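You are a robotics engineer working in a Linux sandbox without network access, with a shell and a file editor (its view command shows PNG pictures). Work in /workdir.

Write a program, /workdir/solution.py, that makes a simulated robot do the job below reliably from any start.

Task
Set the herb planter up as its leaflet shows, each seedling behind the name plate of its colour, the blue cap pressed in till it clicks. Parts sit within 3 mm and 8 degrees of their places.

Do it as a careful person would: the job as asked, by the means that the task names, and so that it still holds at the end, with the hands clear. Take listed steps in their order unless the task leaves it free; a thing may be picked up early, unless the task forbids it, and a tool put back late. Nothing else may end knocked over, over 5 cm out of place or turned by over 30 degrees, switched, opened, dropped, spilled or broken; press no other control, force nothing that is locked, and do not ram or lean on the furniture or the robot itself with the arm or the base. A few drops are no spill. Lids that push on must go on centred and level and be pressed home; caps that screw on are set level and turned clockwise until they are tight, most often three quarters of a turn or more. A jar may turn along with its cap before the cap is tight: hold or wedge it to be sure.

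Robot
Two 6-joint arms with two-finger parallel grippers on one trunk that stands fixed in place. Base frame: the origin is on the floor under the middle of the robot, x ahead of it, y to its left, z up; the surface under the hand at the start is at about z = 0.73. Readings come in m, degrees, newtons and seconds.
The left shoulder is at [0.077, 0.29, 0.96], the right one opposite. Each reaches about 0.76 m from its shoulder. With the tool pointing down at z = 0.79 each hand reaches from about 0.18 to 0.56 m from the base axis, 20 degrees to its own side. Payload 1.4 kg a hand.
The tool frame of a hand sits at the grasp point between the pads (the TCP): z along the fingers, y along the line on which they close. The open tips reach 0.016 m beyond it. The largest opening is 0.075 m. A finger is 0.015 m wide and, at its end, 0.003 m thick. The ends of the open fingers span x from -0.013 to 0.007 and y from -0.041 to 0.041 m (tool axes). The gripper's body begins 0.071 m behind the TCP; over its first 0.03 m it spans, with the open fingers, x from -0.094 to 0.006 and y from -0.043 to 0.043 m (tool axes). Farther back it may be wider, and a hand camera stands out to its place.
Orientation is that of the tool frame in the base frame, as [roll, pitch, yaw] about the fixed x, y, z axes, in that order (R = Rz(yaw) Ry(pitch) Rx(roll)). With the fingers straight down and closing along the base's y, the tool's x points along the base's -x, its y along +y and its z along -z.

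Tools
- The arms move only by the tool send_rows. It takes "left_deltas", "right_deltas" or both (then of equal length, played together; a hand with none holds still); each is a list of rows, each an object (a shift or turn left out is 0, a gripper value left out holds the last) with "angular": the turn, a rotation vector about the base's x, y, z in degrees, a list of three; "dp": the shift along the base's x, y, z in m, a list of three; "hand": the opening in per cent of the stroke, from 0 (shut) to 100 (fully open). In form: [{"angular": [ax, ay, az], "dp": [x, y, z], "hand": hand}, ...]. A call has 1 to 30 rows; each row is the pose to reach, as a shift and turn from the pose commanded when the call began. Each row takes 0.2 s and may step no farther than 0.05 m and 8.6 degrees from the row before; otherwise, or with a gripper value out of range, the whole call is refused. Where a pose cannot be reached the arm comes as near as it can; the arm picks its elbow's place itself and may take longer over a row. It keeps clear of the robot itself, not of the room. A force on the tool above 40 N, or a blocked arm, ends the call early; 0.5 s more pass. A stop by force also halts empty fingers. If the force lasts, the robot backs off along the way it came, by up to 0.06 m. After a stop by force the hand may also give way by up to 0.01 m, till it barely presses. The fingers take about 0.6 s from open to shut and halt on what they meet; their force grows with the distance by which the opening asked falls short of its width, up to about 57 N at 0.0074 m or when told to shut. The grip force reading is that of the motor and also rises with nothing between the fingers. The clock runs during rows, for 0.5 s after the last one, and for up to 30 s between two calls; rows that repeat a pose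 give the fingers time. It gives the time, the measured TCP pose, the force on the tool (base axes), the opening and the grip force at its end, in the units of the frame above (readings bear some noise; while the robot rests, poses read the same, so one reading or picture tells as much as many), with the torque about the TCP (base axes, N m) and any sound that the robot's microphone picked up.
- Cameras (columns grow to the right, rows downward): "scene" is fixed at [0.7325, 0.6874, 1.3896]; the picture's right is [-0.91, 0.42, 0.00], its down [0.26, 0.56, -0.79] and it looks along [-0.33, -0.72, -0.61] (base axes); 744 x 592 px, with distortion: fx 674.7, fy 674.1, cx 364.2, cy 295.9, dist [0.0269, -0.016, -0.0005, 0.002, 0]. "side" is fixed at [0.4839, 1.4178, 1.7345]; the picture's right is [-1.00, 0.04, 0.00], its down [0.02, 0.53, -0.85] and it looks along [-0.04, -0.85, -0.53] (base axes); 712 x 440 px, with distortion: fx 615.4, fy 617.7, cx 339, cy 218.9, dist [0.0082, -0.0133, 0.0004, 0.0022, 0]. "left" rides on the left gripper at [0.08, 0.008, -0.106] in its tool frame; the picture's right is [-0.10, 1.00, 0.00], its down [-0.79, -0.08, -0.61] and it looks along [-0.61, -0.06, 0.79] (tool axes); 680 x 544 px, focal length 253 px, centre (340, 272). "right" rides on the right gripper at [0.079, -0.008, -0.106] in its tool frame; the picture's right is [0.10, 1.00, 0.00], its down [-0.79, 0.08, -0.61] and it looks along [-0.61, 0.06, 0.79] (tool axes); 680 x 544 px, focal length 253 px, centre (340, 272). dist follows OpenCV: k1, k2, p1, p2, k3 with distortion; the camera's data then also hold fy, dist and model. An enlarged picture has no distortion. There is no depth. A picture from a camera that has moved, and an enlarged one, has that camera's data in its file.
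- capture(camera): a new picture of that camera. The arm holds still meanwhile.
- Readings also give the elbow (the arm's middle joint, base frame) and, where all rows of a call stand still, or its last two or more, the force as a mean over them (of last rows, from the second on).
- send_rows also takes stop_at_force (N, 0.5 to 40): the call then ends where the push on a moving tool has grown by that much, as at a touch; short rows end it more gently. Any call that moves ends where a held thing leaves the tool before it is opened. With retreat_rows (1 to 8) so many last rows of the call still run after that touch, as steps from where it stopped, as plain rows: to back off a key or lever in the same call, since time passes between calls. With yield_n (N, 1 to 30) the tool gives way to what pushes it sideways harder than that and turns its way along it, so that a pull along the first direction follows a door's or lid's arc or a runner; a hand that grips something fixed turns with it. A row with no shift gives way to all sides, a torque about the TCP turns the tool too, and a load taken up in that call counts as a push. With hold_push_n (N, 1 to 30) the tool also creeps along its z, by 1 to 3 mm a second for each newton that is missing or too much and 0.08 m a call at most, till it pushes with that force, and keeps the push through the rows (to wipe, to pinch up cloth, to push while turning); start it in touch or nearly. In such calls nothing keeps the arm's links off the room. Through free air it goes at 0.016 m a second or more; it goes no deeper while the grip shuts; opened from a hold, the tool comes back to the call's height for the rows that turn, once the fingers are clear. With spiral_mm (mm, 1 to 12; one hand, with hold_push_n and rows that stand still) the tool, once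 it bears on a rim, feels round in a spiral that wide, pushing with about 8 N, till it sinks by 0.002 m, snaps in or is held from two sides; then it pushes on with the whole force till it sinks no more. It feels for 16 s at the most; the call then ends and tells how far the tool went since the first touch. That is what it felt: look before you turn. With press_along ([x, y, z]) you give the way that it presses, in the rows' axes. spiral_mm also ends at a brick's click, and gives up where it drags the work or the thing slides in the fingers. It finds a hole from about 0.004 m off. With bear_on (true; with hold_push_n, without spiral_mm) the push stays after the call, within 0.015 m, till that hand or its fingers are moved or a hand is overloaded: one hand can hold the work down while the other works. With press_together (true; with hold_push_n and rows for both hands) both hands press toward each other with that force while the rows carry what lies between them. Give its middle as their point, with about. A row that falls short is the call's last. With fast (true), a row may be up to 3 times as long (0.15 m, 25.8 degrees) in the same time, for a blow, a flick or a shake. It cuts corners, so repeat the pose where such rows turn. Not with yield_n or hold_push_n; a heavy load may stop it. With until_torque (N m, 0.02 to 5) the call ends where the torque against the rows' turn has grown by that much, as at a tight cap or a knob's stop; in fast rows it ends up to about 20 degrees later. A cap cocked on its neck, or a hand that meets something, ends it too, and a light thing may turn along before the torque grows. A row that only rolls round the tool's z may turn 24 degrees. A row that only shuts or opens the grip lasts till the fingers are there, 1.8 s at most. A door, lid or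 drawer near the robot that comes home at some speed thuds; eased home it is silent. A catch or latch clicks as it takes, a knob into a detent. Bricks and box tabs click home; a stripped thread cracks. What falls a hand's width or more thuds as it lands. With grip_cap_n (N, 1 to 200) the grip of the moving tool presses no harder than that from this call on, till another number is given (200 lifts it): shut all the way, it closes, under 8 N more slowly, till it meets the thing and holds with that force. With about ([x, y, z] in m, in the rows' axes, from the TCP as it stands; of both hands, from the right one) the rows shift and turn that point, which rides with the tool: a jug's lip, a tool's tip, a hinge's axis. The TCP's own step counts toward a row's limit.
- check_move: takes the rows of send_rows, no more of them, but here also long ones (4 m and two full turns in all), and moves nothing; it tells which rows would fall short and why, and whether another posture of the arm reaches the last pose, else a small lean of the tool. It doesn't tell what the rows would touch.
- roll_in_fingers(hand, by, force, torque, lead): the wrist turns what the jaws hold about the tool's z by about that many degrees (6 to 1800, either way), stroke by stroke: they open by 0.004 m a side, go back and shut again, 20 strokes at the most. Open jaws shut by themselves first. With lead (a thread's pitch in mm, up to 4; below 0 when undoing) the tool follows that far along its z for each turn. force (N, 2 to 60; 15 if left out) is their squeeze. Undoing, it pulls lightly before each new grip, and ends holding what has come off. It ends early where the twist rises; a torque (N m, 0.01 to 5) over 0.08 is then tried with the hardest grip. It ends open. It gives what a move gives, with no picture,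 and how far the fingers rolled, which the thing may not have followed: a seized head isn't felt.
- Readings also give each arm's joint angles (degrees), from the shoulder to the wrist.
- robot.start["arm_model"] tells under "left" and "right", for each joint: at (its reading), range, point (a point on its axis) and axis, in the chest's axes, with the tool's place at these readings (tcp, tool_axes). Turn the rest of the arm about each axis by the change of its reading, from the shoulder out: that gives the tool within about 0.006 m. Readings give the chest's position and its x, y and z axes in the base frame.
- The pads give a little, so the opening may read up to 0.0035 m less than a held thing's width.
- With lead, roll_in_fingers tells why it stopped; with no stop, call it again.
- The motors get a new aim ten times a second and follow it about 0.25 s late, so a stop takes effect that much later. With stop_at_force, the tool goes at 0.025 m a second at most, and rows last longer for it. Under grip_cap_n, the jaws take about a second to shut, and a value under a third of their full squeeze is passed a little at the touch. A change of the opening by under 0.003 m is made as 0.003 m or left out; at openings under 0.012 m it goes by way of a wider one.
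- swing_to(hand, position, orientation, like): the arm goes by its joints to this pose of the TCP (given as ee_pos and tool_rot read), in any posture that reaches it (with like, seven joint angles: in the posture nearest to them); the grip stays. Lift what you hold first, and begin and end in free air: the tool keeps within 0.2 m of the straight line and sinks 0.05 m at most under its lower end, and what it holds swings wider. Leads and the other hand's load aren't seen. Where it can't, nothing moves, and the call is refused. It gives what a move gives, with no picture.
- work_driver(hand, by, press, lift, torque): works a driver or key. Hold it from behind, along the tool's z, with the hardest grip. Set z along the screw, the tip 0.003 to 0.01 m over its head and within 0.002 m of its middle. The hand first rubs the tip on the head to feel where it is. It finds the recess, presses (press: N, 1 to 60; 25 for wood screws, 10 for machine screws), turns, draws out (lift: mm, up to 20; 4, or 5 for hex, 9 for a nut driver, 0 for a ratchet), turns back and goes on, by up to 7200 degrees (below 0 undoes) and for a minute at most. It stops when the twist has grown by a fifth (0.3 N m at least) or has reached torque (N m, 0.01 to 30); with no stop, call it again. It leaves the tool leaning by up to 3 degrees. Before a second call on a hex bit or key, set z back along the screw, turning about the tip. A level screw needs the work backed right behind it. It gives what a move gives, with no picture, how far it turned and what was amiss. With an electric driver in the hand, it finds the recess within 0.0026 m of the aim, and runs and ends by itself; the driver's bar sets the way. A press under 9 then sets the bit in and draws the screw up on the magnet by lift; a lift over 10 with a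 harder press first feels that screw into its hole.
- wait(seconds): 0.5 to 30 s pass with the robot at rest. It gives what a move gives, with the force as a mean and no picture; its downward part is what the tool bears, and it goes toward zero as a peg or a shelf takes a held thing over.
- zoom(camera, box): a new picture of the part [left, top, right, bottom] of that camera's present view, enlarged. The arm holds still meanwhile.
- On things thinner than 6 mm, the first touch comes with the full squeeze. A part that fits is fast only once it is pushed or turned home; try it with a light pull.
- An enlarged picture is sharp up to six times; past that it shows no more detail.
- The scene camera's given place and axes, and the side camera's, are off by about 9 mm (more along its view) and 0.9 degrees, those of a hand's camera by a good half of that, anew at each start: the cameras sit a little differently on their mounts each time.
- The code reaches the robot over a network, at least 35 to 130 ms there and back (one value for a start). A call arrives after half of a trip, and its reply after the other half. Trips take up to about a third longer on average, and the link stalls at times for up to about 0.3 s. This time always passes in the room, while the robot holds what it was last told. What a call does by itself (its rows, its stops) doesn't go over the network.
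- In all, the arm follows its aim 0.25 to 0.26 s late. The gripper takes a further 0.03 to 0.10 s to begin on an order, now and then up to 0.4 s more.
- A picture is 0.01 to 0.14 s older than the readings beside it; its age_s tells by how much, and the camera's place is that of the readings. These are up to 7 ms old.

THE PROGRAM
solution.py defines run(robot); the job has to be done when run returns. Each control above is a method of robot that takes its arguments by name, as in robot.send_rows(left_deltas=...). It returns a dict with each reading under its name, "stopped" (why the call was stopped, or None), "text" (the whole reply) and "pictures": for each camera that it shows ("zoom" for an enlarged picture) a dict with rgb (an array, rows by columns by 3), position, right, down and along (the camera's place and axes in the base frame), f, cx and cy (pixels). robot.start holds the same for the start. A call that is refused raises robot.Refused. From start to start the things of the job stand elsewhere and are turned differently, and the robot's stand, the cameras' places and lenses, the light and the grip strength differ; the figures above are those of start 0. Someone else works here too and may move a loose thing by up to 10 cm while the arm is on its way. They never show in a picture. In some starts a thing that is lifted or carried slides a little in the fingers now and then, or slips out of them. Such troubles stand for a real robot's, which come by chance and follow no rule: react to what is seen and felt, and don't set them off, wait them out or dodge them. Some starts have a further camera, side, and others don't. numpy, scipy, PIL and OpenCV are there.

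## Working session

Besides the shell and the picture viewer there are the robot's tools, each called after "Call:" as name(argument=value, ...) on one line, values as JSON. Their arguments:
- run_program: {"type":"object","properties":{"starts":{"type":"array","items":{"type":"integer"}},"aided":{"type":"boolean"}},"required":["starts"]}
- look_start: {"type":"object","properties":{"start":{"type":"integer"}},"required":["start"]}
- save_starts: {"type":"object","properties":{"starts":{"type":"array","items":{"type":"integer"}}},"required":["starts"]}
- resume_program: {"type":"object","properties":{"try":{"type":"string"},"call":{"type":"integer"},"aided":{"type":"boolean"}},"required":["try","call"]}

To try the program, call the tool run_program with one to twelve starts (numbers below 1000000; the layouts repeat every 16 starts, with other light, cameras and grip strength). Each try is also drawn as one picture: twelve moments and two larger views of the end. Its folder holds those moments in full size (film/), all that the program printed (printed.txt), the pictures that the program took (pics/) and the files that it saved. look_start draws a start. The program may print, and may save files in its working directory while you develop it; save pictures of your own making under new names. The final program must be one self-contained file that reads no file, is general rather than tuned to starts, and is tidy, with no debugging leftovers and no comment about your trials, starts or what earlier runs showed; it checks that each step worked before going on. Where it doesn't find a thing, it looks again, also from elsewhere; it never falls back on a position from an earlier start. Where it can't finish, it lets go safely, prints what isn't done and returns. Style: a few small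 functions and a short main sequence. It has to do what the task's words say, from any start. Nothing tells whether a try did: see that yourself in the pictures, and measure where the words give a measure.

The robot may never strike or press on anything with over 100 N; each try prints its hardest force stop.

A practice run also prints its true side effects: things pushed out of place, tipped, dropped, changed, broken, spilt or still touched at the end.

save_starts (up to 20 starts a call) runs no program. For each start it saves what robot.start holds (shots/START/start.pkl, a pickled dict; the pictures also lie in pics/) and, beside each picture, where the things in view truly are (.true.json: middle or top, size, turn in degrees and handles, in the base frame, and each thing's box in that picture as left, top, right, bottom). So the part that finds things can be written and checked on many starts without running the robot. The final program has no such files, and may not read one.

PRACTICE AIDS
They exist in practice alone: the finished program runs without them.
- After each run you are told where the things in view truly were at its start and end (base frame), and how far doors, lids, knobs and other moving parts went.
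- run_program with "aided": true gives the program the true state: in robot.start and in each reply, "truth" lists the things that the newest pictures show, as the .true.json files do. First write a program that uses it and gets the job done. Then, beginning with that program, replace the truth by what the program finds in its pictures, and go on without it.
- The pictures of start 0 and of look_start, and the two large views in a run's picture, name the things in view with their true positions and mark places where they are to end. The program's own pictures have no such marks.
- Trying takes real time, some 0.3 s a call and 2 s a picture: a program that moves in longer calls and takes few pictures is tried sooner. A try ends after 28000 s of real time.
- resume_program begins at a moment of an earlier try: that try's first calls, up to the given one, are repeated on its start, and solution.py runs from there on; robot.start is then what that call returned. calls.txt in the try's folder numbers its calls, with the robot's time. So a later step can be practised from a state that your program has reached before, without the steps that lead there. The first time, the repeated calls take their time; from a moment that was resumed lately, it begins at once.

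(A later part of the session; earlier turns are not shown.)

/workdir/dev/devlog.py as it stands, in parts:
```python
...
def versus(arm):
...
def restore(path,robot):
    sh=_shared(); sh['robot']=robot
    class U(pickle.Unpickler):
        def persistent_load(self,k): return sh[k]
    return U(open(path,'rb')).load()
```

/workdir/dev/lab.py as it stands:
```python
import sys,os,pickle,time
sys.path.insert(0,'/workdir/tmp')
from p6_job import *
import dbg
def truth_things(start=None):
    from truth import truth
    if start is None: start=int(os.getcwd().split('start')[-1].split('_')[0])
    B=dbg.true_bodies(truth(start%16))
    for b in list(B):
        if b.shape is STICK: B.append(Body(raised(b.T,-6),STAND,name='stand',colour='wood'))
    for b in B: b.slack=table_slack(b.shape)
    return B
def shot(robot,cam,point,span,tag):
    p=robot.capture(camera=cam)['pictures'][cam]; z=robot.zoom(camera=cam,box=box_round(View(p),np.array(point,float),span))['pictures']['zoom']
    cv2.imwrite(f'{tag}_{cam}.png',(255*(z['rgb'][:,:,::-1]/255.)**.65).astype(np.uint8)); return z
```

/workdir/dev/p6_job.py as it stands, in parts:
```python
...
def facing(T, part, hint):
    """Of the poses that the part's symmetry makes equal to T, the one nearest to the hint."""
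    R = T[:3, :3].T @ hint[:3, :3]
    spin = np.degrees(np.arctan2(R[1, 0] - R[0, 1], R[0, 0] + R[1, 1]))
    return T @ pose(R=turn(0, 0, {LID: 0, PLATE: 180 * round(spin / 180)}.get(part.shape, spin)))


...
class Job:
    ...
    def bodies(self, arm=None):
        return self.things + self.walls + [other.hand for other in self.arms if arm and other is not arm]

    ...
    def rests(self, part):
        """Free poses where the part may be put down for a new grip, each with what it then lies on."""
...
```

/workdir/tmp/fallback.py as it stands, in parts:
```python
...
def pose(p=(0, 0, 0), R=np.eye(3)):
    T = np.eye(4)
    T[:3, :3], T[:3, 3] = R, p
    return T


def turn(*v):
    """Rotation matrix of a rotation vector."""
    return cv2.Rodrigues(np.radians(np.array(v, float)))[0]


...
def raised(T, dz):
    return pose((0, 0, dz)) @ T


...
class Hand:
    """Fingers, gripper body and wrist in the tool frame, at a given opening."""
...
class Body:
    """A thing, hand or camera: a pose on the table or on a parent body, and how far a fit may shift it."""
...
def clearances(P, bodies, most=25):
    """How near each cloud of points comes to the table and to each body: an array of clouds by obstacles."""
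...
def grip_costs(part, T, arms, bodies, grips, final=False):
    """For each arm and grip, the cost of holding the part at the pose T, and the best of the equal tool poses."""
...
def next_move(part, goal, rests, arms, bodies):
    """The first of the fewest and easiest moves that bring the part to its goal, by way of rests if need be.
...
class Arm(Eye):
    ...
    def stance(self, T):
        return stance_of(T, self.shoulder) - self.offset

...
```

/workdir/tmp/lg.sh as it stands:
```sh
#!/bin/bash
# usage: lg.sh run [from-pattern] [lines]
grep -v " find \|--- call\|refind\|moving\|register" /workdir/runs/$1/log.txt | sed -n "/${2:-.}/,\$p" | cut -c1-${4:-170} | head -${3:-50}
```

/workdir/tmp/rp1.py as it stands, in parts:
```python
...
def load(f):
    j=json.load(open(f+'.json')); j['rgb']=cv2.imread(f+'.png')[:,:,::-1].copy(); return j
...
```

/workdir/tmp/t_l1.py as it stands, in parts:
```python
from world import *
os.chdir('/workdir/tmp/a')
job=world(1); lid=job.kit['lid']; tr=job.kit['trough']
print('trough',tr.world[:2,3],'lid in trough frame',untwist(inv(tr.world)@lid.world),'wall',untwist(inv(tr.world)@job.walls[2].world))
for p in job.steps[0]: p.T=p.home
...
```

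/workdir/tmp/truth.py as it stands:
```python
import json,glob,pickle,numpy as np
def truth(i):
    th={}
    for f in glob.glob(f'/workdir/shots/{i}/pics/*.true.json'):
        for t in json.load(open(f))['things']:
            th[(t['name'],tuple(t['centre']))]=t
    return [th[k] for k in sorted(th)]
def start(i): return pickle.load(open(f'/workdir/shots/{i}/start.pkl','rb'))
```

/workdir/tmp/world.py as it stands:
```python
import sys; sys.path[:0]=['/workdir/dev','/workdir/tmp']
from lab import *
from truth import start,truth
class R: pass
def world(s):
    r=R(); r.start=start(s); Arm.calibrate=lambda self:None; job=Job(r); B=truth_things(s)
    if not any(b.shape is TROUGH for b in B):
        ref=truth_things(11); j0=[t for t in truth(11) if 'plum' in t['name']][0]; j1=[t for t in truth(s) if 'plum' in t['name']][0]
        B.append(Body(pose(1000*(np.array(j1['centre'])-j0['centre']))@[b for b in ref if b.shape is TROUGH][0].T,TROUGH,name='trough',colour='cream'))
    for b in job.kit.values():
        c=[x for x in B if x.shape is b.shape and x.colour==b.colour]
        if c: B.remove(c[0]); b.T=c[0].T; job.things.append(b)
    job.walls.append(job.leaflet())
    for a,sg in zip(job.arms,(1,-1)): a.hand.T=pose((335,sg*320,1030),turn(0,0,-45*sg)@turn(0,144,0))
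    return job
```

Call:
run_program(starts=[182,184,191,180,183,188], aided=true)

```text
start 182: the program ran to its end; ended at 658 s after 638 calls; force stops 0; side effects: none; picture: runs/044_start182/film.png
truly, at the start (base frame, m): planter lid middle [0.552, -0.113, 0.738], turned -135.0 degrees; growing cup middle [0.648, 0.101, 0.752], turned -77.0 degrees; basil seedling middle [0.354, -0.185, 0.772], turned -158.0 degrees; basil name plate middle [0.347, 0.024, 0.754], turned -136.0 degrees; growing cup middle [0.737, 0.028, 0.752], turned 91.0 degrees; chives seedling middle [0.471, -0.287, 0.772], turned -118.0 degrees; chives name plate middle [0.455, 0.128, 0.754], turned -136.0 degrees; growing cup middle [0.61, -0.162, 0.752], turned 64.0 degrees; thyme seedling middle [0.257, -0.15, 0.772], turned 76.0 degrees; thyme name plate middle [0.401, 0.076, 0.754], turned -136.0 degrees; dipstick middle [0.27, -0.032, 0.77], turned -129.0 degrees; filler cap middle [0.2, -0.069, 0.74], turned -115.0 degrees; label rack middle [0.401, 0.076, 0.738], turned -136.0 degrees; wooden tray middle [0.17, -0.339, 0.747], turned -135.0 degrees; dipstick block middle [0.27, -0.032, 0.744], turned -129.0 degrees; planter trough middle [0.464, -0.026, 0.761], turned -135.0 degrees
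truly, at the end (base frame, m): planter lid middle [0.474, -0.036, 0.793], turned -135.0 degrees; growing cup middle [0.448, -0.063, 0.787], turned -65.0 degrees; basil seedling middle [0.538, 0.03, 0.811], turned -122.0 degrees; basil name plate middle [0.5, 0.068, 0.756], turned -136.0 degrees; growing cup middle [0.493, -0.017, 0.787], turned 87.0 degrees; chives seedling middle [0.494, -0.016, 0.811], turned -83.0 degrees; chives name plate middle [0.455, 0.022, 0.756], turned -135.0 degrees; growing cup middle [0.539, 0.029, 0.787], turned 99.0 degrees; thyme seedling middle [0.449, -0.063, 0.811], turned 51.0 degrees; thyme name plate middle [0.41, -0.023, 0.756], turned -135.0 degrees; dipstick middle [0.393, -0.118, 0.783], turned -147.0 degrees; filler cap middle [0.413, -0.097, 0.804], turned 95.0 degrees; wooden tray middle [0.17, -0.339, 0.747], turned -135.0 degrees; label rack middle [0.401, 0.076, 0.738], turned -136.0 degrees; dipstick block middle [0.273, -0.025, 0.744], turned -125.0 degrees; planter trough middle [0.464, -0.026, 0.761], turned -135.0 degrees
Looking again, as the fingers missed the cap.
The planter is set up.

start 184: the program ran to its end; ended at 80 s after 82 calls; force stops 0; side effects: none; picture: runs/044_start184/film.png
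truly, at the start (base frame, m): planter lid middle [0.622, 0.107, 0.738], turned -82.0 degrees; growing cup middle [0.515, 0.141, 0.752], turned 13.0 degrees; basil seedling middle [0.449, -0.3, 0.772], turned -111.0 degrees; basil name plate middle [0.334, -0.078, 0.754], turned -79.0 degrees; growing cup middle [0.42, 0.126, 0.752], turned 52.0 degrees; chives seedling middle [0.572, -0.258, 0.772], turned 139.0 degrees; chives name plate middle [0.305, 0.069, 0.754], turned -79.0 degrees; growing cup middle [0.621, -0.174, 0.752], turned -74.0 degrees; thyme seedling middle [0.395, -0.29, 0.772], turned -90.0 degrees; thyme name plate middle [0.32, -0.004, 0.754], turned -79.0 degrees; dipstick middle [0.294, -0.194, 0.77], turned -87.0 degrees; filler cap middle [0.304, -0.29, 0.74], turned -75.0 degrees; label rack middle [0.32, -0.004, 0.738], turned -79.0 degrees; dipstick block middle [0.294, -0.194, 0.744], turned -87.0 degrees; planter trough middle [0.446, -0.09, 0.761], turned -90.0 degrees; plum jar middle [0.37, 0.305, 0.753], turned -108.0 degrees
truly, at the end (base frame, m): planter lid middle [0.622, 0.107, 0.738], turned -82.0 degrees; growing cup middle [0.515, 0.141, 0.752], turned 13.0 degrees; basil seedling middle [0.449, -0.3, 0.772], turned -111.0 degrees; basil name plate middle [0.334, -0.078, 0.754], turned -79.0 degrees; growing cup middle [0.42, 0.126, 0.752], turned 52.0 degrees; chives seedling middle [0.572, -0.258, 0.772], turned 139.0 degrees; chives name plate middle [0.305, 0.069, 0.754], turned -79.0 degrees; growing cup middle [0.621, -0.174, 0.752], turned -74.0 degrees; thyme seedling middle [0.395, -0.29, 0.772], turned -90.0 degrees; thyme name plate middle [0.32, -0.004, 0.754], turned -79.0 degrees; dipstick middle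 [0.294, -0.194, 0.77], turned -87.0 degrees; filler cap middle [0.304, -0.29, 0.74], turned -75.0 degrees; plum jar middle [0.37, 0.305, 0.753], turned -108.0 degrees; cherry jar middle [0.37, 0.39, 0.753], turned -117.0 degrees; lemon jar middle [0.455, 0.305, 0.753], turned -90.0 degrees; apricot jar middle [0.455, 0.39, 0.753], turned -99.0 degrees
Looking again, as the chives plate is out of reach.
Looking again, as the chives plate is out of reach.
Looking again, as the basil plate is out of reach.
Looking again, as the basil plate is out of reach.
Looking again, as the thyme plate is out of reach.
Looking again, as the thyme plate is out of reach.
Looking again, as the chives plate is out of reach.
Looking again, as the chives plate is out of reach.
Looking again, as the basil plate is out of reach.
Looking again, as the basil plate is out of reach.
Looking again, as the thyme plate is out of reach.
Looking again, as the thyme plate is out of reach.
Looking again, as the chives plate is out of reach.
Looking again, as the chives plate is out of reach.
Looking again, as the basil plate is out of reach.
Looking again, as the basil plate is out of reach.
Not seen in place: basil plate, chives plate, thyme plate, lid, cap, dipstick, cup 1, cup 2, cup 3, basil seedling, chives seedling, thyme seedling.

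start 191: the program ran to its end; ended at 591 s after 561 calls; force stops 0; side effects: none; picture: runs/044_start191/film.png
truly, at the start (base frame, m): planter lid middle [0.593, -0.086, 0.738], turned -144.0 degrees; growing cup middle [0.541, 0.181, 0.752], turned 42.0 degrees; basil seedling middle [0.32, -0.205, 0.772], turned -107.0 degrees; basil name plate middle [0.355, 0.014, 0.754], turned -126.0 degrees; growing cup middle [0.773, 0.079, 0.752], turned -21.0 degrees; chives seedling middle [0.388, -0.218, 0.772], turned 148.0 degrees; chives name plate middle [0.442, 0.136, 0.754], turned -126.0 degrees; growing cup middle [0.606, 0.213, 0.752], turned 44.0 degrees; thyme seedling middle [0.301, -0.119, 0.772], turned -156.0 degrees; thyme name plate middle [0.398, 0.075, 0.754], turned -126.0 degrees; dipstick middle [0.288, -0.032, 0.77], turned -137.0 degrees; filler cap middle [0.225, -0.115, 0.74], turned -26.0 degrees; dipstick block middle [0.288, -0.032, 0.744], turned -137.0 degrees; planter trough middle [0.464, -0.026, 0.761], turned -135.0 degrees; label rack middle [0.398, 0.075, 0.738], turned -126.0 degrees; wooden tray middle [0.17, -0.339, 0.747], turned -135.0 degrees
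truly, at the end (base frame, m): planter lid middle [0.474, -0.036, 0.793], turned -135.0 degrees; growing cup middle [0.54, 0.029, 0.787], turned 29.0 degrees; basil seedling middle [0.32, -0.205, 0.772], turned -107.0 degrees; basil name plate middle [0.501, 0.068, 0.756], turned -135.0 degrees; growing cup middle [0.795, 0.07, 0.752], turned -54.0 degrees; chives seedling middle [0.388, -0.218, 0.772], turned 148.0 degrees; chives name plate middle [0.456, 0.022, 0.756], turned -135.0 degrees; growing cup middle [0.494, -0.016, 0.787], turned 46.0 degrees; thyme seedling middle [0.301, -0.119, 0.772], turned -156.0 degrees; thyme name plate middle [0.411, -0.023, 0.756], turned -135.0 degrees; dipstick middle [0.393, -0.118, 0.783], turned -149.0 degrees; filler cap middle [0.413, -0.097, 0.804], turned -86.0 degrees; wooden tray middle [0.17, -0.339, 0.747], turned -135.0 degrees; label rack middle [0.4, 0.074, 0.738], turned -126.0 degrees; dipstick block middle [0.291, -0.03, 0.744], turned -137.0 degrees; planter trough middle [0.464, -0.026, 0.761], turned -135.0 degrees
Looking again, as the lid is not where it was.
Looking again, as the fingers missed the cup 3.
Looking again, as the cup 3 is out of reach.
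Looking again, as the cup 3 is out of reach.
Looking again, as the cup 3 is out of reach.
Looking again, as the cup 3 is out of reach.
Looking again, as the cup 3 is out of reach.
Looking again, as the cup 3 is out of reach.
Looking again, as the cup 3 is out of reach.
Looking again, as the cup 3 is out of reach.
Looking again, as the cup 3 is out of reach.
Looking again, as the cup 3 is out of reach.
Looking again, as the cup 3 is out of reach.
Looking again, as the cup 3 is out of reach.
Looking again, as the cup 3 is out of reach.
Not seen in place: cup 3, basil seedling, chives seedling, thyme seedling.

start 180: the program ran to its end; ended at 654 s after 687 calls; force stops 0; side effects: none; picture: runs/044_start180/film.png
truly, at the start (base frame, m): planter lid middle [0.626, 0.033, 0.738], turned -38.0 degrees; growing cup middle [0.242, 0.07, 0.752], turned 48.0 degrees; basil seedling middle [0.663, -0.143, 0.772], turned -50.0 degrees; basil name plate middle [0.427, -0.11, 0.754], turned -32.0 degrees; growing cup middle [0.403, 0.156, 0.752], turned 139.0 degrees; chives seedling middle [0.728, -0.18, 0.772], turned -151.0 degrees; chives name plate middle [0.3, -0.031, 0.754], turned -32.0 degrees; growing cup middle [0.31, 0.111, 0.752], turned -69.0 degrees; thyme seedling middle [0.678, -0.225, 0.772], turned -59.0 degrees; thyme name plate middle [0.363, -0.07, 0.754], turned -32.0 degrees; dipstick middle [0.499, -0.219, 0.77], turned -48.0 degrees; filler cap middle [0.551, -0.271, 0.74], turned -78.0 degrees; label rack middle [0.363, -0.07, 0.738], turned -32.0 degrees; dipstick block middle [0.499, -0.219, 0.744], turned -48.0 degrees; plum jar middle [0.187, 0.194, 0.753], turned -63.0 degrees; lemon jar middle [0.247,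 0.255, 0.753], turned -45.0 degrees
truly, at the end (base frame, m): planter lid middle [0.53, -0.021, 0.793], turned -45.0 degrees; growing cup middle [0.464, 0.045, 0.787], turned 73.0 degrees; basil seedling middle [0.464, 0.044, 0.811], turned -64.0 degrees; basil name plate middle [0.427, 0.005, 0.756], turned -45.0 degrees; growing cup middle [0.556, -0.047, 0.787], turned 127.0 degrees; chives seedling middle [0.512, -0.001, 0.811], turned -125.0 degrees; chives name plate middle [0.472, -0.039, 0.756], turned -45.0 degrees; growing cup middle [0.511, 0.0, 0.787], turned -66.0 degrees; thyme seedling middle [0.557, -0.047, 0.811], turned -47.0 degrees; thyme name plate middle [0.518, -0.085, 0.756], turned -45.0 degrees; dipstick middle [0.613, -0.102, 0.783], turned -72.0 degrees; filler cap middle [0.591, -0.081, 0.804], turned -43.0 degrees; address label middle [0.368, 0.424, 0.805], turned -45.0 degrees; fig jar middle [0.308, 0.315, 0.753], turned -27.0 degrees; label feeder middle [0.386, 0.443, 0.767], turned -45.0 degrees; lime jar middle [0.247, 0.375, 0.753], turned -36.0 degrees
Looking again, as the cap is not where it was.
The planter is set up.

start 183: the program ran to its end; ended at 746 s after 711 calls; force stops 0; side effects: none; picture: runs/044_start183/film.png
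truly, at the start (base frame, m): planter lid middle [0.647, -0.061, 0.738], turned 89.0 degrees; growing cup middle [0.475, 0.211, 0.752], turned 129.0 degrees; basil seedling middle [0.492, -0.219, 0.772], turned -115.0 degrees; basil name plate middle [0.336, -0.005, 0.754], turned -81.0 degrees; growing cup middle [0.569, 0.176, 0.752], turned 0.0 degrees; chives seedling middle [0.577, -0.16, 0.772], turned 90.0 degrees; chives name plate middle [0.312, 0.143, 0.754], turned -81.0 degrees; growing cup middle [0.494, 0.303, 0.752], turned 16.0 degrees; thyme seedling middle [0.402, -0.17, 0.772], turned -99.0 degrees; thyme name plate middle [0.324, 0.069, 0.754], turned -81.0 degrees; dipstick middle [0.299, -0.096, 0.77], turned -67.0 degrees; filler cap middle [0.382, -0.241, 0.74], turned -48.0 degrees; label rack middle [0.324, 0.069, 0.738], turned -81.0 degrees; plum jar middle [0.37, 0.405, 0.753], turned -108.0 degrees; wooden tray middle [0.46, -0.42, 0.747], turned -90.0 degrees; lemon jar middle [0.455, 0.405, 0.753], turned -90.0 degrees
truly, at the end (base frame, m): planter lid middle [0.461, 0.011, 0.793], turned -90.0 degrees; growing cup middle [0.459, -0.027, 0.787], turned 105.0 degrees; basil seedling middle [0.461, 0.102, 0.811], turned -82.0 degrees; basil name plate middle [0.406, 0.102, 0.756], turned -91.0 degrees; growing cup middle [0.462, 0.038, 0.787], turned -73.0 degrees; chives seedling middle [0.463, 0.039, 0.811], turned 125.0 degrees; chives name plate middle [0.406, 0.038, 0.756], turned -91.0 degrees; growing cup middle [0.461, 0.102, 0.787], turned -68.0 degrees; thyme seedling middle [0.46, -0.026, 0.811], turned -87.0 degrees; thyme name plate middle [0.407, -0.027, 0.756], turned -90.0 degrees; dipstick middle [0.461,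 -0.106, 0.783], turned -30.0 degrees; filler cap middle [0.461, -0.075, 0.804], turned -92.0 degrees; plum jar middle [0.37, 0.405, 0.753], turned -108.0 degrees; lemon jar middle [0.455, 0.405, 0.753], turned -90.0 degrees; cherry jar middle [0.37, 0.49, 0.753], turned -117.0 degrees; wooden tray middle [0.46, -0.42, 0.747], turned -90.0 degrees
Looking again, as the cap is not where it was.
Looking again, as the fingers missed the cap.
The planter is set up.

start 188: the program ran to its end; ended at 678 s after 685 calls; force stops 0; side effects: none; picture: runs/044_start188/film.png
truly, at the start (base frame, m): planter lid middle [0.467, 0.259, 0.738], turned 118.0 degrees; growing cup middle [0.199, 0.132, 0.752], turned -124.0 degrees; basil seedling middle [0.614, 0.033, 0.772], turned -35.0 degrees; basil name plate middle [0.338, -0.07, 0.754], turned -52.0 degrees; growing cup middle [0.314, 0.182, 0.752], turned 150.0 degrees; chives seedling middle [0.62, -0.09, 0.772], turned -170.0 degrees; chives name plate middle [0.246, 0.048, 0.754], turned -52.0 degrees; growing cup middle [0.267, 0.296, 0.752], turned -50.0 degrees; thyme seedling middle [0.56, -0.12, 0.772], turned -174.0 degrees; thyme name plate middle [0.292, -0.011, 0.754], turned -52.0 degrees; dipstick middle [0.458, -0.105, 0.77], turned -69.0 degrees; filler cap middle [0.485, -0.167, 0.74], turned -36.0 degrees; label rack middle [0.292, -0.011, 0.738], turned -52.0 degrees; dipstick block middle [0.458, -0.105, 0.744], turned -69.0 degrees; planter trough middle [0.45, 0.04, 0.761], turned -45.0 degrees; lemon jar middle [0.177, 0.325, 0.753], turned -45.0 degrees
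truly, at the end (base frame, m): planter lid middle [0.46, 0.05, 0.793], turned -45.0 degrees; growing cup middle [0.394, 0.115, 0.787], turned -178.0 degrees; basil seedling middle [0.395, 0.115, 0.811], turned -23.0 degrees; basil name plate middle [0.356, 0.077, 0.756], turned -45.0 degrees; growing cup middle [0.484, 0.025, 0.787], turned 142.0 degrees; chives seedling middle [0.441, 0.071, 0.811], turned -146.0 degrees; chives name plate middle [0.401, 0.031, 0.756], turned -45.0 degrees; growing cup middle [0.44, 0.07, 0.787], turned -97.0 degrees; thyme seedling middle [0.485, 0.025, 0.811], turned -163.0 degrees; thyme name plate middle [0.446, -0.014, 0.756], turned -45.0 degrees; dipstick middle [0.542, -0.032, 0.783], turned -57.0 degrees; filler cap middle [0.52, -0.011, 0.804], turned -24.0 degrees; address label middle [0.297, 0.495, 0.805], turned -45.0 degrees; fig jar middle [0.237, 0.385, 0.753], turned -27.0 degrees; lemon jar middle [0.177, 0.325, 0.753], turned -45.0 degrees; label feeder middle [0.315, 0.513, 0.767], turned -45.0 degrees
The planter is set up.
```

```bash
cd /workdir; head -40 runs/044_start184/log.txt | cut -c1-200; echo; tmp/lg.sh 044_start191 "\] cup 3" 14 190 | head -50
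```

```text
[0 12s] moving [ 1.5 -0.3  0.4  0.1 -0.2 -0.1]
[0 14s] moving [ 0.4  0.3 -0.2  0.  -0.3  0.2]
[0 28s] find trough 1 1.00 0.48@446,-195 0.46@446,-241 0.59@443,-118 0.61@445,-129 1.00@760,-83
[0 34s] find lid 1 1.09 1.09@635,108
[0 37s] find rack 1 0.73 0.70@322,-21 0.73@320,-13 0.46@564,-403 0.30@577,-410 0.49@564,-403 0.28@588,-410 0.49@542,-403 0.51@311,-40
[0 38s] find cap 1 0.97 0.97@299,-292
[0 39s] find dipstick 1 0.84 0.55@346,317 0.49@343,366 0.45@369,359 0.84@286,-195 0.49@344,366 0.61@345,314 0.47@737,-273 0.39@518,244
[0 39s] find dipstick block 1 0.72 0.64@288,-195 0.72@285,-197 0.50@293,-191
[0 40s] find cup 1 1 1.07 1.07@620,-175
[0 46s] refind trough 0.88 0.79 [ 3.7  3.3 -0.  -0.   0.  -2.4]
[0 49s] find cup 2 4 1.03 1.03@420,125
[0 51s] find cup 3 4 1.01 1.01@515,140
[0 53s] find basil seedling 4 0.99 0.99@447,-301
[0 55s] find chives seedling 4 1.07 1.07@571,-259
[0 56s] find thyme seedling 4 1.04 0.75@460,294 1.04@393,-290
[0 57s] find basil plate 4 1.02 1.02@333,-78
[0 57s] find chives plate 4 1.00 1.00@305,70
[0 57s] find thyme plate 4 1.00 1.00@319,-4
[1 58s] --- call 18 chives plate
[1 58s] TROUBLE the chives plate is out of reach
[1 69s] refind trough 0.88 0.91 [-0.   0.4 -0.  -0.   0.  -0.6]
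[2 70s] --- call 22 chives plate
[2 70s] TROUBLE the chives plate is out of reach
[2 76s] refind trough 0.89 0.79 [ 3.8  2.5  0.   0.  -0.  -2.7]
[3 77s] --- call 26 basil plate
[3 77s] TROUBLE the basil plate is out of reach
[3 82s] refind trough 0.89 0.80 [ 0.8  2.9 -0.   0.   0.  -1.7]
[4 83s] --- call 30 basil plate
[4 83s] TROUBLE the basil plate is out of reach
[4 88s] refind trough 0.90 0.80 [ 4.3  3.4  0.  -0.  -0.  -2. ]
[5 89s] --- call 34 thyme plate
[5 89s] TROUBLE the thyme plate is out of reach
[6 97s] --- call 38 thyme plate
[6 97s] TROUBLE the thyme plate is out of reach
[6 102s] refind trough 0.89 0.78 [ 4.2  3.2  0.  -0.  -0.  -1.9]
[7 103s] --- call 42 chives plate
[7 103s] TROUBLE the chives plate is out of reach
[7 109s] refind trough 0.89 0.79 [ 4.3  2.8  0.  -0.  -0.  -2.4]
[8 110s] --- call 46 chives plate
[8 110s] TROUBLE the chives plate is out of reach

[56 578s] cup 3 left final width 51.40 depth 0 [-16.6 599.4 -67.4 114.    2.1   0.1] [-30.8 418.  -32.4 123.2  43.   23.3]
[57 583s] pick 2 1.01 [ 0.6  2.4 52.8  0.5  0.5 -0. ] [ 0.   1.4  0.   0.  -1.   0.3]
[58 586s] pick 2 0.95 [-0.7 -0.1  2.2 -0.4 -0.2 -0.3] [ 0.1  1.  -0.1 -0.1 -1.   0.2]
[58 589s] TROUBLE the fingers missed the cup 3
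[59 603s] TROUBLE the cup 3 is out of reach
[60 614s] TROUBLE the cup 3 is out of reach
[61 625s] TROUBLE the cup 3 is out of reach
[62 635s] TROUBLE the cup 3 is out of reach
[63 646s] TROUBLE the cup 3 is out of reach
[64 656s] TROUBLE the cup 3 is out of reach
[65 664s] TROUBLE the cup 3 is out of reach
[66 673s] TROUBLE the cup 3 is out of reach
[67 681s] TROUBLE the cup 3 is out of reach
[68 689s] TROUBLE the cup 3 is out of reach
```

```bash
cd /workdir; for s in 182 183; do grep -B9 -A3 "missed the cap" runs/044_start$s/log.txt | cut -c1-190; echo; done
```

```text
[28 307s] --- call 245 cap
[28 308s] cap right final width 27 depth 6 [ 45.1 322.3 -48.3 190.2 -10.6  42.5] [ 19.6 450.5  15.9 188.3 -11.9  53. ]
[28 310s] moving [-0.1  0.4 -0.1  0.1  0.   0.2]
[29 313s] pick 2 0.92 [-0.1  3.3 49.   0.2 -0.8 -0.1] [ 1.1 -2.  -1.8 -2.5  1.6  3.2]
[29 315s] moving [ 1.   1.8 -0.4  0.6 -0.2 -0.1]
[29 316s] moving [ 0.5  1.  -0.2  0.2 -0.1  0. ]
[29 318s] refind cap 0.00 0.00 [0. 0. 0. 0. 0. 0.]
[29 322s] refind cap 0.70 0.71 [-0.  -0.1 -0.  -0.   0.   0. ]
[30 322s] pick 5 0.32 [-4.9 12.6 15.   3.8  3.8  0.9] [ 1.3  2.8 -1.4 -1.8  2.   2.7]
[30 322s] TROUBLE the fingers missed the cap
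[30 329s] moving [ 0.2 -0.1  0.7 -0.1 -0.1 -0.1]
[30 334s] refind dipstick 0.46 0.89 [-0.2 15.8 -0.   0.  -0.   0. ]
[31 335s] --- call 272 cap

[36 381s] --- call 315 cap
[36 382s] cap right final width 27 depth 6 [ 11.5 393.5 -33.9 176.2   6.3  47.7] [ 29.1 483.8  29.9 173.1  -1.4  -0.2]
[36 386s] moving [ 0.2  0.  -1.   0.   0.   0. ]
[37 388s] pick 2 0.97 [ 1.2  6.6 44.7 -0.2 -0.7  0.8] [ 1.1 -7.2 -0.5 -3.3  1.3  0.3]
[38 391s] pick 2 0.91 [ 7.4  2.2  3.4 -0.1 -2.  -0.9] [ 1.3 -7.   0.3 -3.5  1.5  0.6]
[38 393s] moving [ 1.   0.3 -0.2  0.  -0.1  0. ]
[39 395s] pick 2 0.89 [ 8.2  3.4  4.1  0.7 -1.8  0.2] [ 1.3 -6.9  2.3 -3.6  1.6  0.7]
[39 397s] moving [ 2.8  0.4 -0.5  0.2 -0.6  0.1]
[40 399s] pick 2 0.88 [12.   3.3  3.5  0.7 -2.3  0.1] [ 1.4 -6.7  3.3 -3.7  1.6  0.7]
[40 399s] TROUBLE the fingers missed the cap
[40 406s] moving [ 0.7  0.3  0.4  0.1 -0.4  0.7]
[41 410s] --- call 345 cap
[41 410s] cap right final width 27 depth 6 [  8.3 368.6 -35.2 171.2 -23.2 -60.7] [ 29.  436.9  28.7 158.2  -1.5  -0.2]
```

View /workdir/runs/044_start184/o001.jpg

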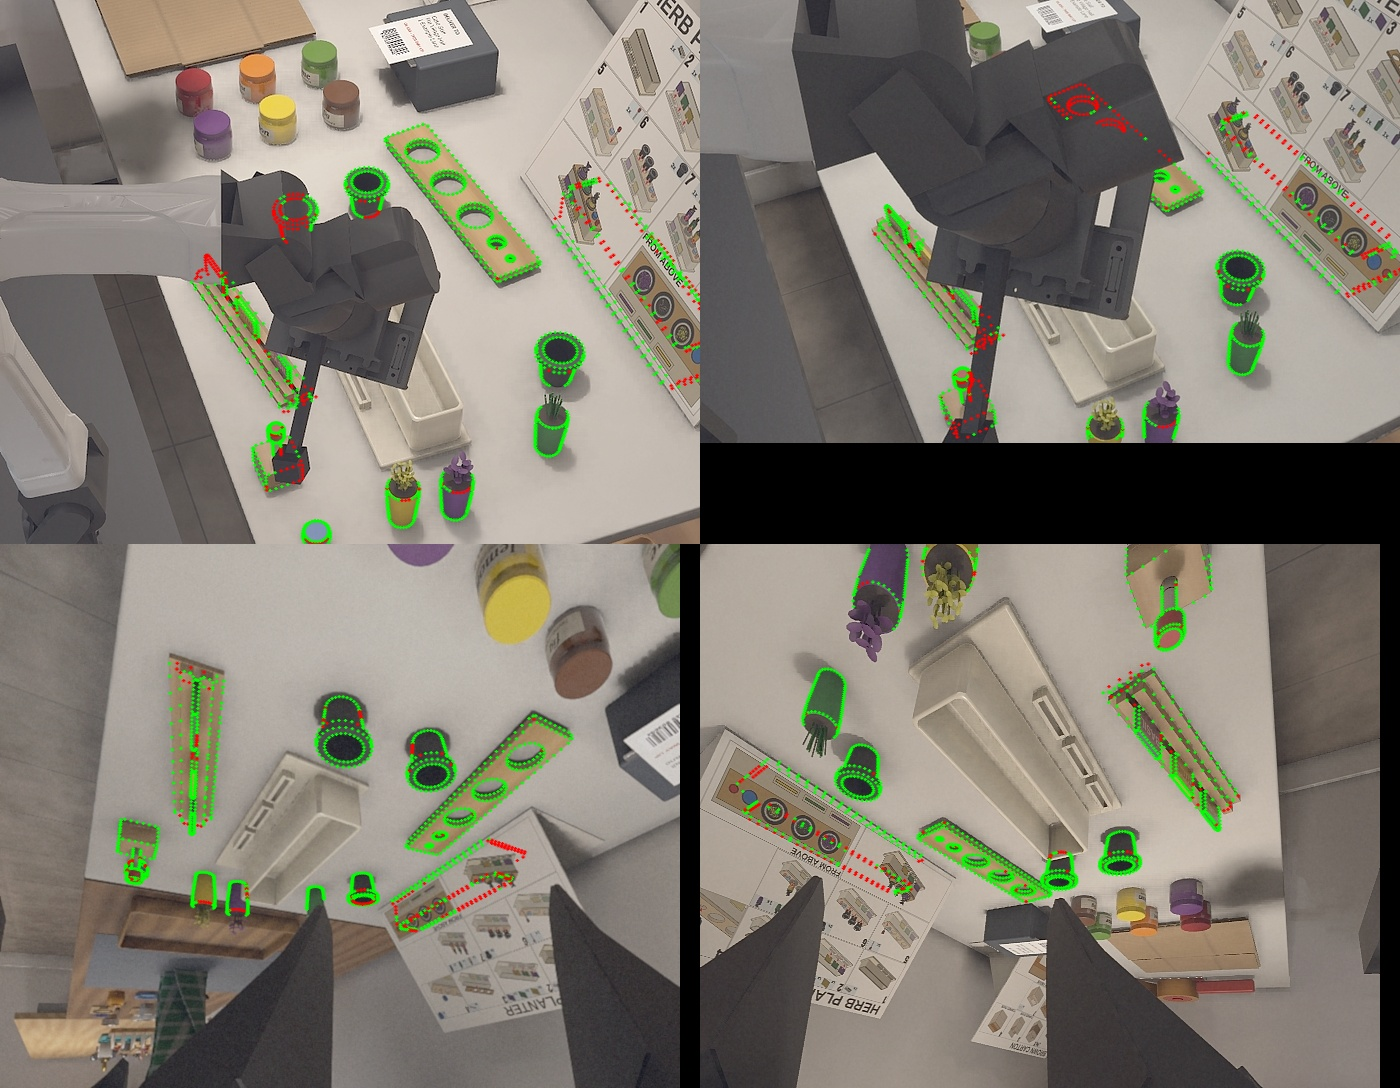

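View /workdir/runs/044_start182/o030.jpg

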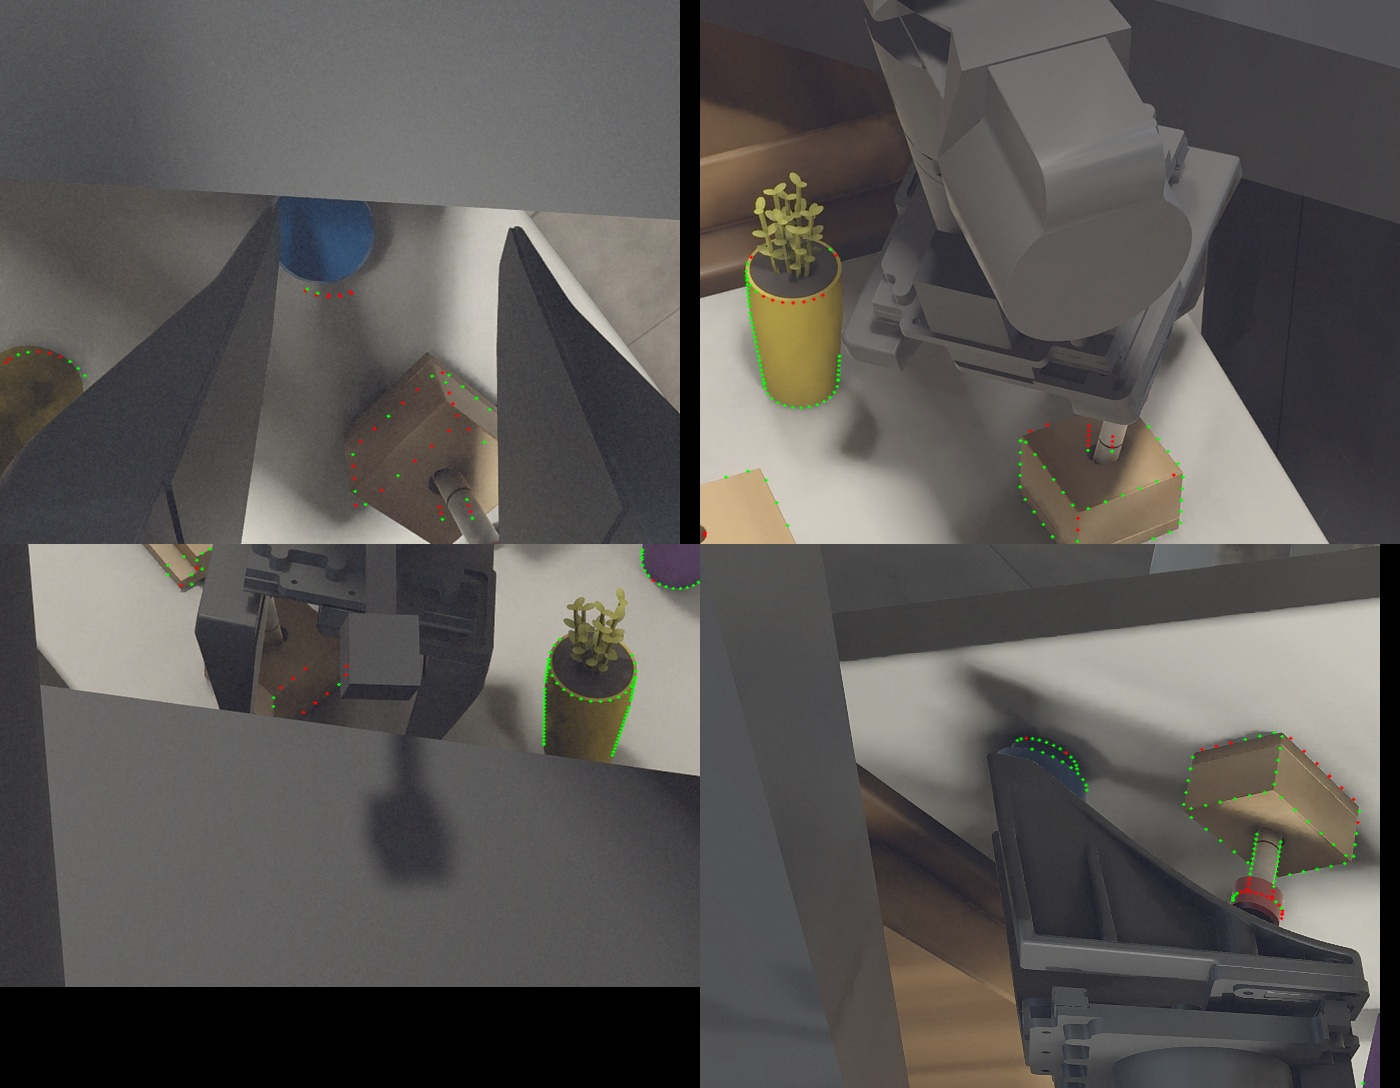

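View /workdir/runs/044_start183/o039.jpg

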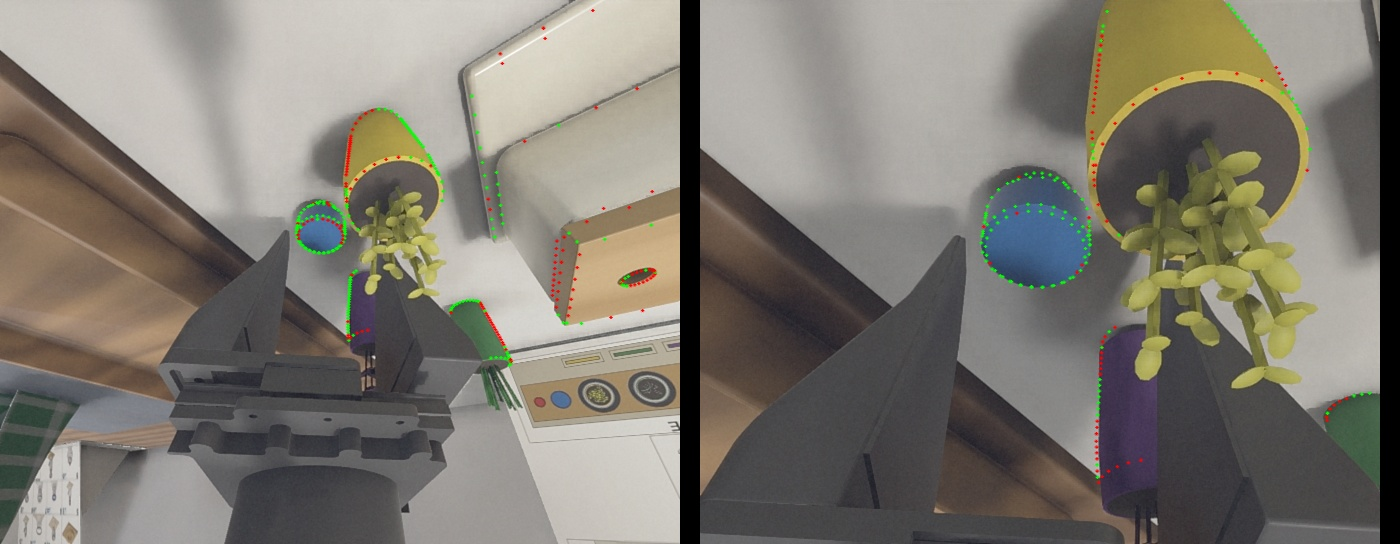

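```bash
cd /workdir/tmp; cat > t_cp.py <<'E'
from world import *
import devlog
os.chdir('/workdir/tmp/a')
for path in sys.argv[1:]:
    r=R(); job=devlog.restore('/workdir/runs/'+path,r); part=job.kit['cap']
    goal=facing(part.home,part,part.world); rests=job.rests(part)
    a,g,G,stop,Ge=next_move(part,goal,[T for T,_ in rests],job.arms,job.bodies())
    T=part.world@G; print(a.name,stop is goal,a.stance(T),part.world[:3,3],'trough frame',put(inv(job.kit['trough'].world),part.world[:3,3]))
    B=job.bodies(); h=Hand(g.opening)
    for nm,P in (('bulk',h.bulk),('fing',h.fingers)):
        for dz in (0,10,18,30):
            c=clearances(put(raised(T,dz),P)[None],B)[0]
            print(nm,dz,[(b.name,round(v,1)) for b,v in zip([Body(None,name='table')]+B,c) if v<22])
    c=grip_costs(part,part.world,job.arms,B,GRIPS[CAP])[0]; c2=grip_costs(part,goal,job.arms,B,GRIPS[CAP],True)[0]
    print(c,c2,sep='\n')
E
python3 t_cp.py 044_start182/cp245.pkl 044_start183/cp315.pkl; python3 - <<'E'
import sys; sys.path.insert(0,'/workdir/tmp')
from truth import truth
for s in (7,6,9):
  print(s,[(t['name'],t['centre'],t['size'],t['yaw']) for t in truth(s) if not any(k in t['name'] for k in ('plate','seedl','cup','cap','dipst','lid','rack'))])
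E
```

```text
right True [ 45.1 322.3 -48.3 190.2 -10.6  42.5] [202.5 -69.3 730. ] trough frame [ 218.  -169.2    0. ]
bulk 0 [('dipstick', np.float64(6.8)), ('', np.float64(17.5)), ('', np.float64(17.5))]
bulk 10 [('dipstick', np.float64(14.2))]
bulk 18 [('dipstick', np.float64(20.4))]
bulk 30 []
fing 0 [('table', np.float64(10.0)), ('cap', np.float64(12.2)), ('dipstick', np.float64(5.1)), ('dipstick block', np.float64(13.3)), ('thyme seedling', np.float64(17.5))]
fing 10 [('table', np.float64(20.0)), ('cap', np.float64(13.3)), ('dipstick', np.float64(6.6)), ('dipstick block', np.float64(19.6)), ('thyme seedling', np.float64(17.5))]
fing 18 [('cap', np.float64(13.3)), ('dipstick', np.float64(8.3)), ('thyme seedling', np.float64(17.5))]
fing 30 [('cap', np.float64(20.0)), ('dipstick', np.float64(16.2)), ('thyme seedling', np.float64(17.5))]
[[1000.9 1000.5    2.2 1000.5 1000.5 1000.6 1000.7 1000.9    6.7    4.     4.6 1001.7    3.9    2.7 1003.5 1003.7 1003.9 1004.1 1004.3]
 [1001.  1000.2    2.1 1000.4 1000.5 1000.6 1000.8 1001.1 1001.4 1000.7    9.9 1001.1    3.8    2.7 1002.2 1002.3 1002.5 1002.6 1002.7]]
[[   2.4    1.9    2.4 1001.2 6002.5    1.7    1.3    1.4    1.5    1.7    1.9    2.1    1.9    3.7    2.8    2.9    3.     3.1    3.2]
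 [   2.1    1.6    1.2    1.     1.1    1.2    1.3    1.4    1.5    1.7    1.9    2.1    1.4    1.1    2.8    3.     3.1    3.2    3.4]]
right True [ 11.5 393.5 -33.9 176.2   6.3  47.7] [ 426.4 -213.5  730. ] trough frame [226. -35.  -0.]
bulk 0 [('basil seedling', np.float64(16.0)), ('thyme seedling', np.float64(13.8))]
bulk 10 [('thyme seedling', np.float64(17.2))]
bulk 18 []
bulk 30 []
fing 0 [('table', np.float64(10.0)), ('basil seedling', np.float64(8.3)), ('thyme seedling', np.float64(15.5)), ('cap', np.float64(12.1))]
fing 10 [('table', np.float64(20.0)), ('basil seedling', np.float64(8.4)), ('thyme seedling', np.float64(15.5)), ('cap', np.float64(13.2))]
fing 18 [('basil seedling', np.float64(12.0)), ('thyme seedling', np.float64(15.5)), ('cap', np.float64(13.2))]
fing 30 [('basil seedling', np.float64(13.0)), ('thyme seedling', np.float64(17.5)), ('cap', np.float64(20.0))]
[[1001.5 1001.2 1012.2 6002.8 6000.2 6000.1 6000.3 6000.4 1001.4 1000.7 1001.2 1001.4 1001.6 6002.6 1004.1 1007.5 1004.  1004.3 1004.4]
 [   1.1    0.7    0.7    1.6    0.6    1.8    0.7    0.7    0.9    1.     1.2    1.4    0.6    1.4    3.2    5.4 1002.5 1002.8 1002.7]]
[[   2.4    2.4    4.7 1002.2 6002.4    8.3    1.3    1.4    1.5    1.7    1.9    2.1    2.9 1001.     2.8    2.9    3.     3.1    3.2]
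 [   2.2    1.7    1.4    1.2    1.1    1.2    1.3    1.4    1.5    1.7    1.9    2.1    1.5    1.3    2.8    2.9    3.     3.1    3.2]]
7 [('planter trough', [0.446, 0.01, 0.761], [0.28, 0.104, 0.062], -90.0), ('plum jar', [0.37, 0.405, 0.753], [0.048, 0.048, 0.046], -108.0)]
6 [('planter trough', [0.464, -0.026, 0.761], [0.28, 0.104, 0.062], -135.0), ('wooden tray', [0.17, -0.339, 0.747], [0.225, 0.3, 0.035], -135.0)]
9 [('fig jar', [0.237, 0.385, 0.753], [0.048, 0.048, 0.046], -27.0), ('lemon jar', [0.177, 0.325, 0.753], [0.048, 0.048, 0.046], -45.0), ('planter trough', [0.45, 0.04, 0.761], [0.28, 0.104, 0.062], -45.0)]
```

```bash
cd /workdir/tmp; cat > t_cp2.py <<'E'
from world import *
import devlog
os.chdir('/workdir/tmp/a')
for path,offs,names in (('044_start182/cp245.pkl',[(0,0,0,0,0,0),(-4.9,12.6,15,3.8,3.8,.9)],['dipstick']),('044_start183/cp315.pkl',[(0,0,0,0,0,0),(7.4,2.2,3.4,-.1,-2,-.9),(12,3.3,3.5,.7,-2.3,.1)],['basil seedling','thyme seedling'])):
    r=R(); job=devlog.restore('/workdir/runs/'+path,r); part=job.kit['cap']
    goal=facing(part.home,part,part.world); rests=job.rests(part)
    a,g,G,stop,Ge=next_move(part,goal,[T for T,_ in rests],job.arms,job.bodies())
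    for o in offs:
        T=part.world@G; T=pose(T[:3,3]+o[:3],turn(*o[3:])@T[:3,:3])
        for n in names:
            b=job.kit[n]; print(path,o,n,b.world[:3,3],'top in tool',put(inv(T)@b.world,np.array([0,0,b.shape.hi[2]])),'rim',put(inv(T)@b.world,np.array([0,0,b.shape.top])))
E
python3 t_cp2.py; python3 - <<'E'
import pickle,numpy as np
np.set_printoptions(suppress=True,precision=1,linewidth=200)
for s,ns in ((183,range(35,42)),(182,range(28,33))):
  f=open(f'/workdir/runs/044_start{s}/versus.pkl','rb')
  while True:
    try: n,arm,held,W,out=pickle.load(f)
    except EOFError: break
    if n in ns: print(s,n,arm,{k:(v[0],v[1],v[2]) for k,v in out.items() if k in ('cap','dipstick','basil seedling','thyme seedling')})
E
```

```text
044_start182/cp245.pkl (0, 0, 0, 0, 0, 0) dipstick [272.4 -31.5 736. ] top in tool [-55.9  37.9 -61. ] rim [-55.9  37.9 -61. ]
044_start182/cp245.pkl (-4.9, 12.6, 15, 3.8, 3.8, 0.9) dipstick [272.4 -31.5 736. ] top in tool [-61.4  26.4 -49.9] rim [-61.4  26.4 -49.9]
044_start183/cp315.pkl (0, 0, 0, 0, 0, 0) basil seedling [ 493.8 -216.9  730. ] top in tool [-66.9  36.9 -47.6] rim [-61.3  36.9 -15.8]
044_start183/cp315.pkl (0, 0, 0, 0, 0, 0) thyme seedling [ 402.7 -167.3  730. ] top in tool [ 34.3  23.5 -65.5] rim [ 39.9  23.5 -33.7]
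044_start183/cp315.pkl (7.4, 2.2, 3.4, -0.1, -2, -0.9) basil seedling [ 493.8 -216.9  730. ] top in tool [-62.3  32.7 -42.8] rim [-55.8  32.  -11.1]
044_start183/cp315.pkl (7.4, 2.2, 3.4, -0.1, -2, -0.9) thyme seedling [ 402.7 -167.3  730. ] top in tool [ 38.   17.6 -63.8] rim [ 44.6  17.  -32.2]
044_start183/cp315.pkl (12, 3.3, 3.5, 0.7, -2.3, 0.1) basil seedling [ 493.8 -216.9  730. ] top in tool [-59.6  28.9 -43.1] rim [-53.2  27.8 -11.5]
044_start183/cp315.pkl (12, 3.3, 3.5, 0.7, -2.3, 0.1) thyme seedling [ 402.7 -167.3  730. ] top in tool [ 41.   15.7 -63.9] rim [ 47.5  14.6 -32.3]
183 35 right {'dipstick': (array([299.5, -93.8, 770. ]), array([299., -96., 770.]), 0), 'basil seedling': (array([ 493.6, -217.5,  772.5]), array([ 492., -219.,  772.]), 0), 'thyme seedling': (array([ 402.4, -167.5,  772.5]), array([ 402., -170.,  772.]), 0)}
183 36 right {'dipstick': (array([299.6, -93.4, 770. ]), array([299., -96., 770.]), 0), 'basil seedling': (array([ 493.8, -216.9,  772.5]), array([ 492., -219.,  772.]), 0), 'thyme seedling': (array([ 402.7, -167.3,  772.5]), array([ 402., -170.,  772.]), 0), 'cap': (array([ 426.4, -213.5,  740. ]), array([ 425., -215.,  740.]), 0)}
183 37 right {'dipstick': (array([299.6, -93.4, 770. ]), array([299., -96., 770.]), 0), 'basil seedling': (array([ 493.8, -216.9,  772.5]), array([ 492., -219.,  772.]), 0), 'thyme seedling': (array([ 402.7, -167.3,  772.5]), array([ 402., -170.,  772.]), 0), 'cap': (array([ 426.2, -212.8,  740. ]), array([ 425., -215.,  740.]), 0)}
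183 38 right {'dipstick': (array([299.6, -93.4, 770. ]), array([299., -96., 770.]), 0), 'basil seedling': (array([ 493.8, -216.9,  772.5]), array([ 498., -220.,  774.]), 7), 'thyme seedling': (array([ 402.7, -167.3,  772.5]), array([ 402., -170.,  772.]), 0), 'cap': (array([ 425.8, -213. ,  740. ]), array([ 425., -215.,  740.]), 0)}
183 39 right {'dipstick': (array([299.6, -93.4, 770. ]), array([299., -96., 770.]), 0), 'basil seedling': (array([ 493.8, -216.9,  772.5]), array([ 499., -220.,  773.]), 7), 'thyme seedling': (array([ 402.7, -167.3,  772.5]), array([ 402., -170.,  772.]), 0), 'cap': (array([ 425.4, -213.8,  740. ]), array([ 425., -215.,  740.]), 0)}
183 40 right {'dipstick': (array([299.6, -93.4, 770. ]), array([299., -96., 770.]), 0), 'basil seedling': (array([ 493.8, -216.9,  772.5]), array([ 501., -221.,  774.]), 9), 'thyme seedling': (array([ 402.7, -167.3,  772.5]), array([ 402., -170.,  772.]), 0), 'cap': (array([ 424.9, -214.1,  740. ]), array([ 425., -215.,  740.]), 0)}
183 41 right {'dipstick': (array([299.7, -93.5, 770. ]), array([299., -96., 770.]), 0), 'basil seedling': (array([ 497.1, -217.9,  772.5]), array([ 496., -220.,  772.]), 0), 'thyme seedling': (array([ 402.8, -167.4,  772.5]), array([ 402., -170.,  772.]), 0), 'cap': (array([ 426.4, -213.7,  740. ]), array([ 425., -215.,  740.]), 0)}
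182 28 right {'cap': (array([202.5, -69.3, 740. ]), array([200., -69., 740.]), 0), 'dipstick': (array([272.4, -31.5, 770. ]), array([270., -32., 770.]), 0), 'basil seedling': (array([ 355.9, -184.8,  772.5]), array([ 354., -185.,  772.]), 0), 'thyme seedling': (array([ 259.3, -150. ,  772.5]), array([ 257., -150.,  772.]), 0)}
182 29 right {'cap': (array([201.9, -68.9, 740. ]), array([200., -69., 740.]), 0), 'dipstick': (array([272.4, -31.5, 770. ]), array([270., -32., 770.]), 0), 'basil seedling': (array([ 355.9, -184.8,  772.5]), array([ 354., -185.,  772.]), 0), 'thyme seedling': (array([ 259.3, -150. ,  772.5]), array([ 257., -150.,  772.]), 0)}
182 30 right {'cap': (array([201.9, -69.6, 740. ]), array([200., -69., 740.]), 0), 'dipstick': (array([272.7, -30.4, 770. ]), array([270., -26., 769.]), 9), 'basil seedling': (array([ 356. , -185. ,  772.5]), array([ 354., -185.,  772.]), 0), 'thyme seedling': (array([ 258.7, -149.6,  772.5]), array([ 257., -150.,  772.]), 0)}
182 31 right {'cap': (array([201.8, -68.9, 740. ]), array([200., -69., 740.]), 0), 'dipstick': (array([273. , -20.9, 770. ]), array([271., -25., 770.]), 7), 'basil seedling': (array([ 356.2, -184.9,  772.5]), array([ 354., -185.,  772.]), 0), 'thyme seedling': (array([ 258.5, -149.7,  772.5]), array([ 257., -150.,  772.]), 0)}
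182 32 left {'cap': (array([201.2, -69.2, 740. ]), array([200., -69., 740.]), 0), 'dipstick': (array([273. , -20.9, 770. ]), array([271., -25., 770.]), 7), 'basil seedling': (array([ 356.2, -184.9,  772.5]), array([ 354., -185.,  772.]), 0), 'thyme seedling': (array([ 258.5, -149.7,  772.5]), array([ 257., -150.,  772.]), 0)}
```

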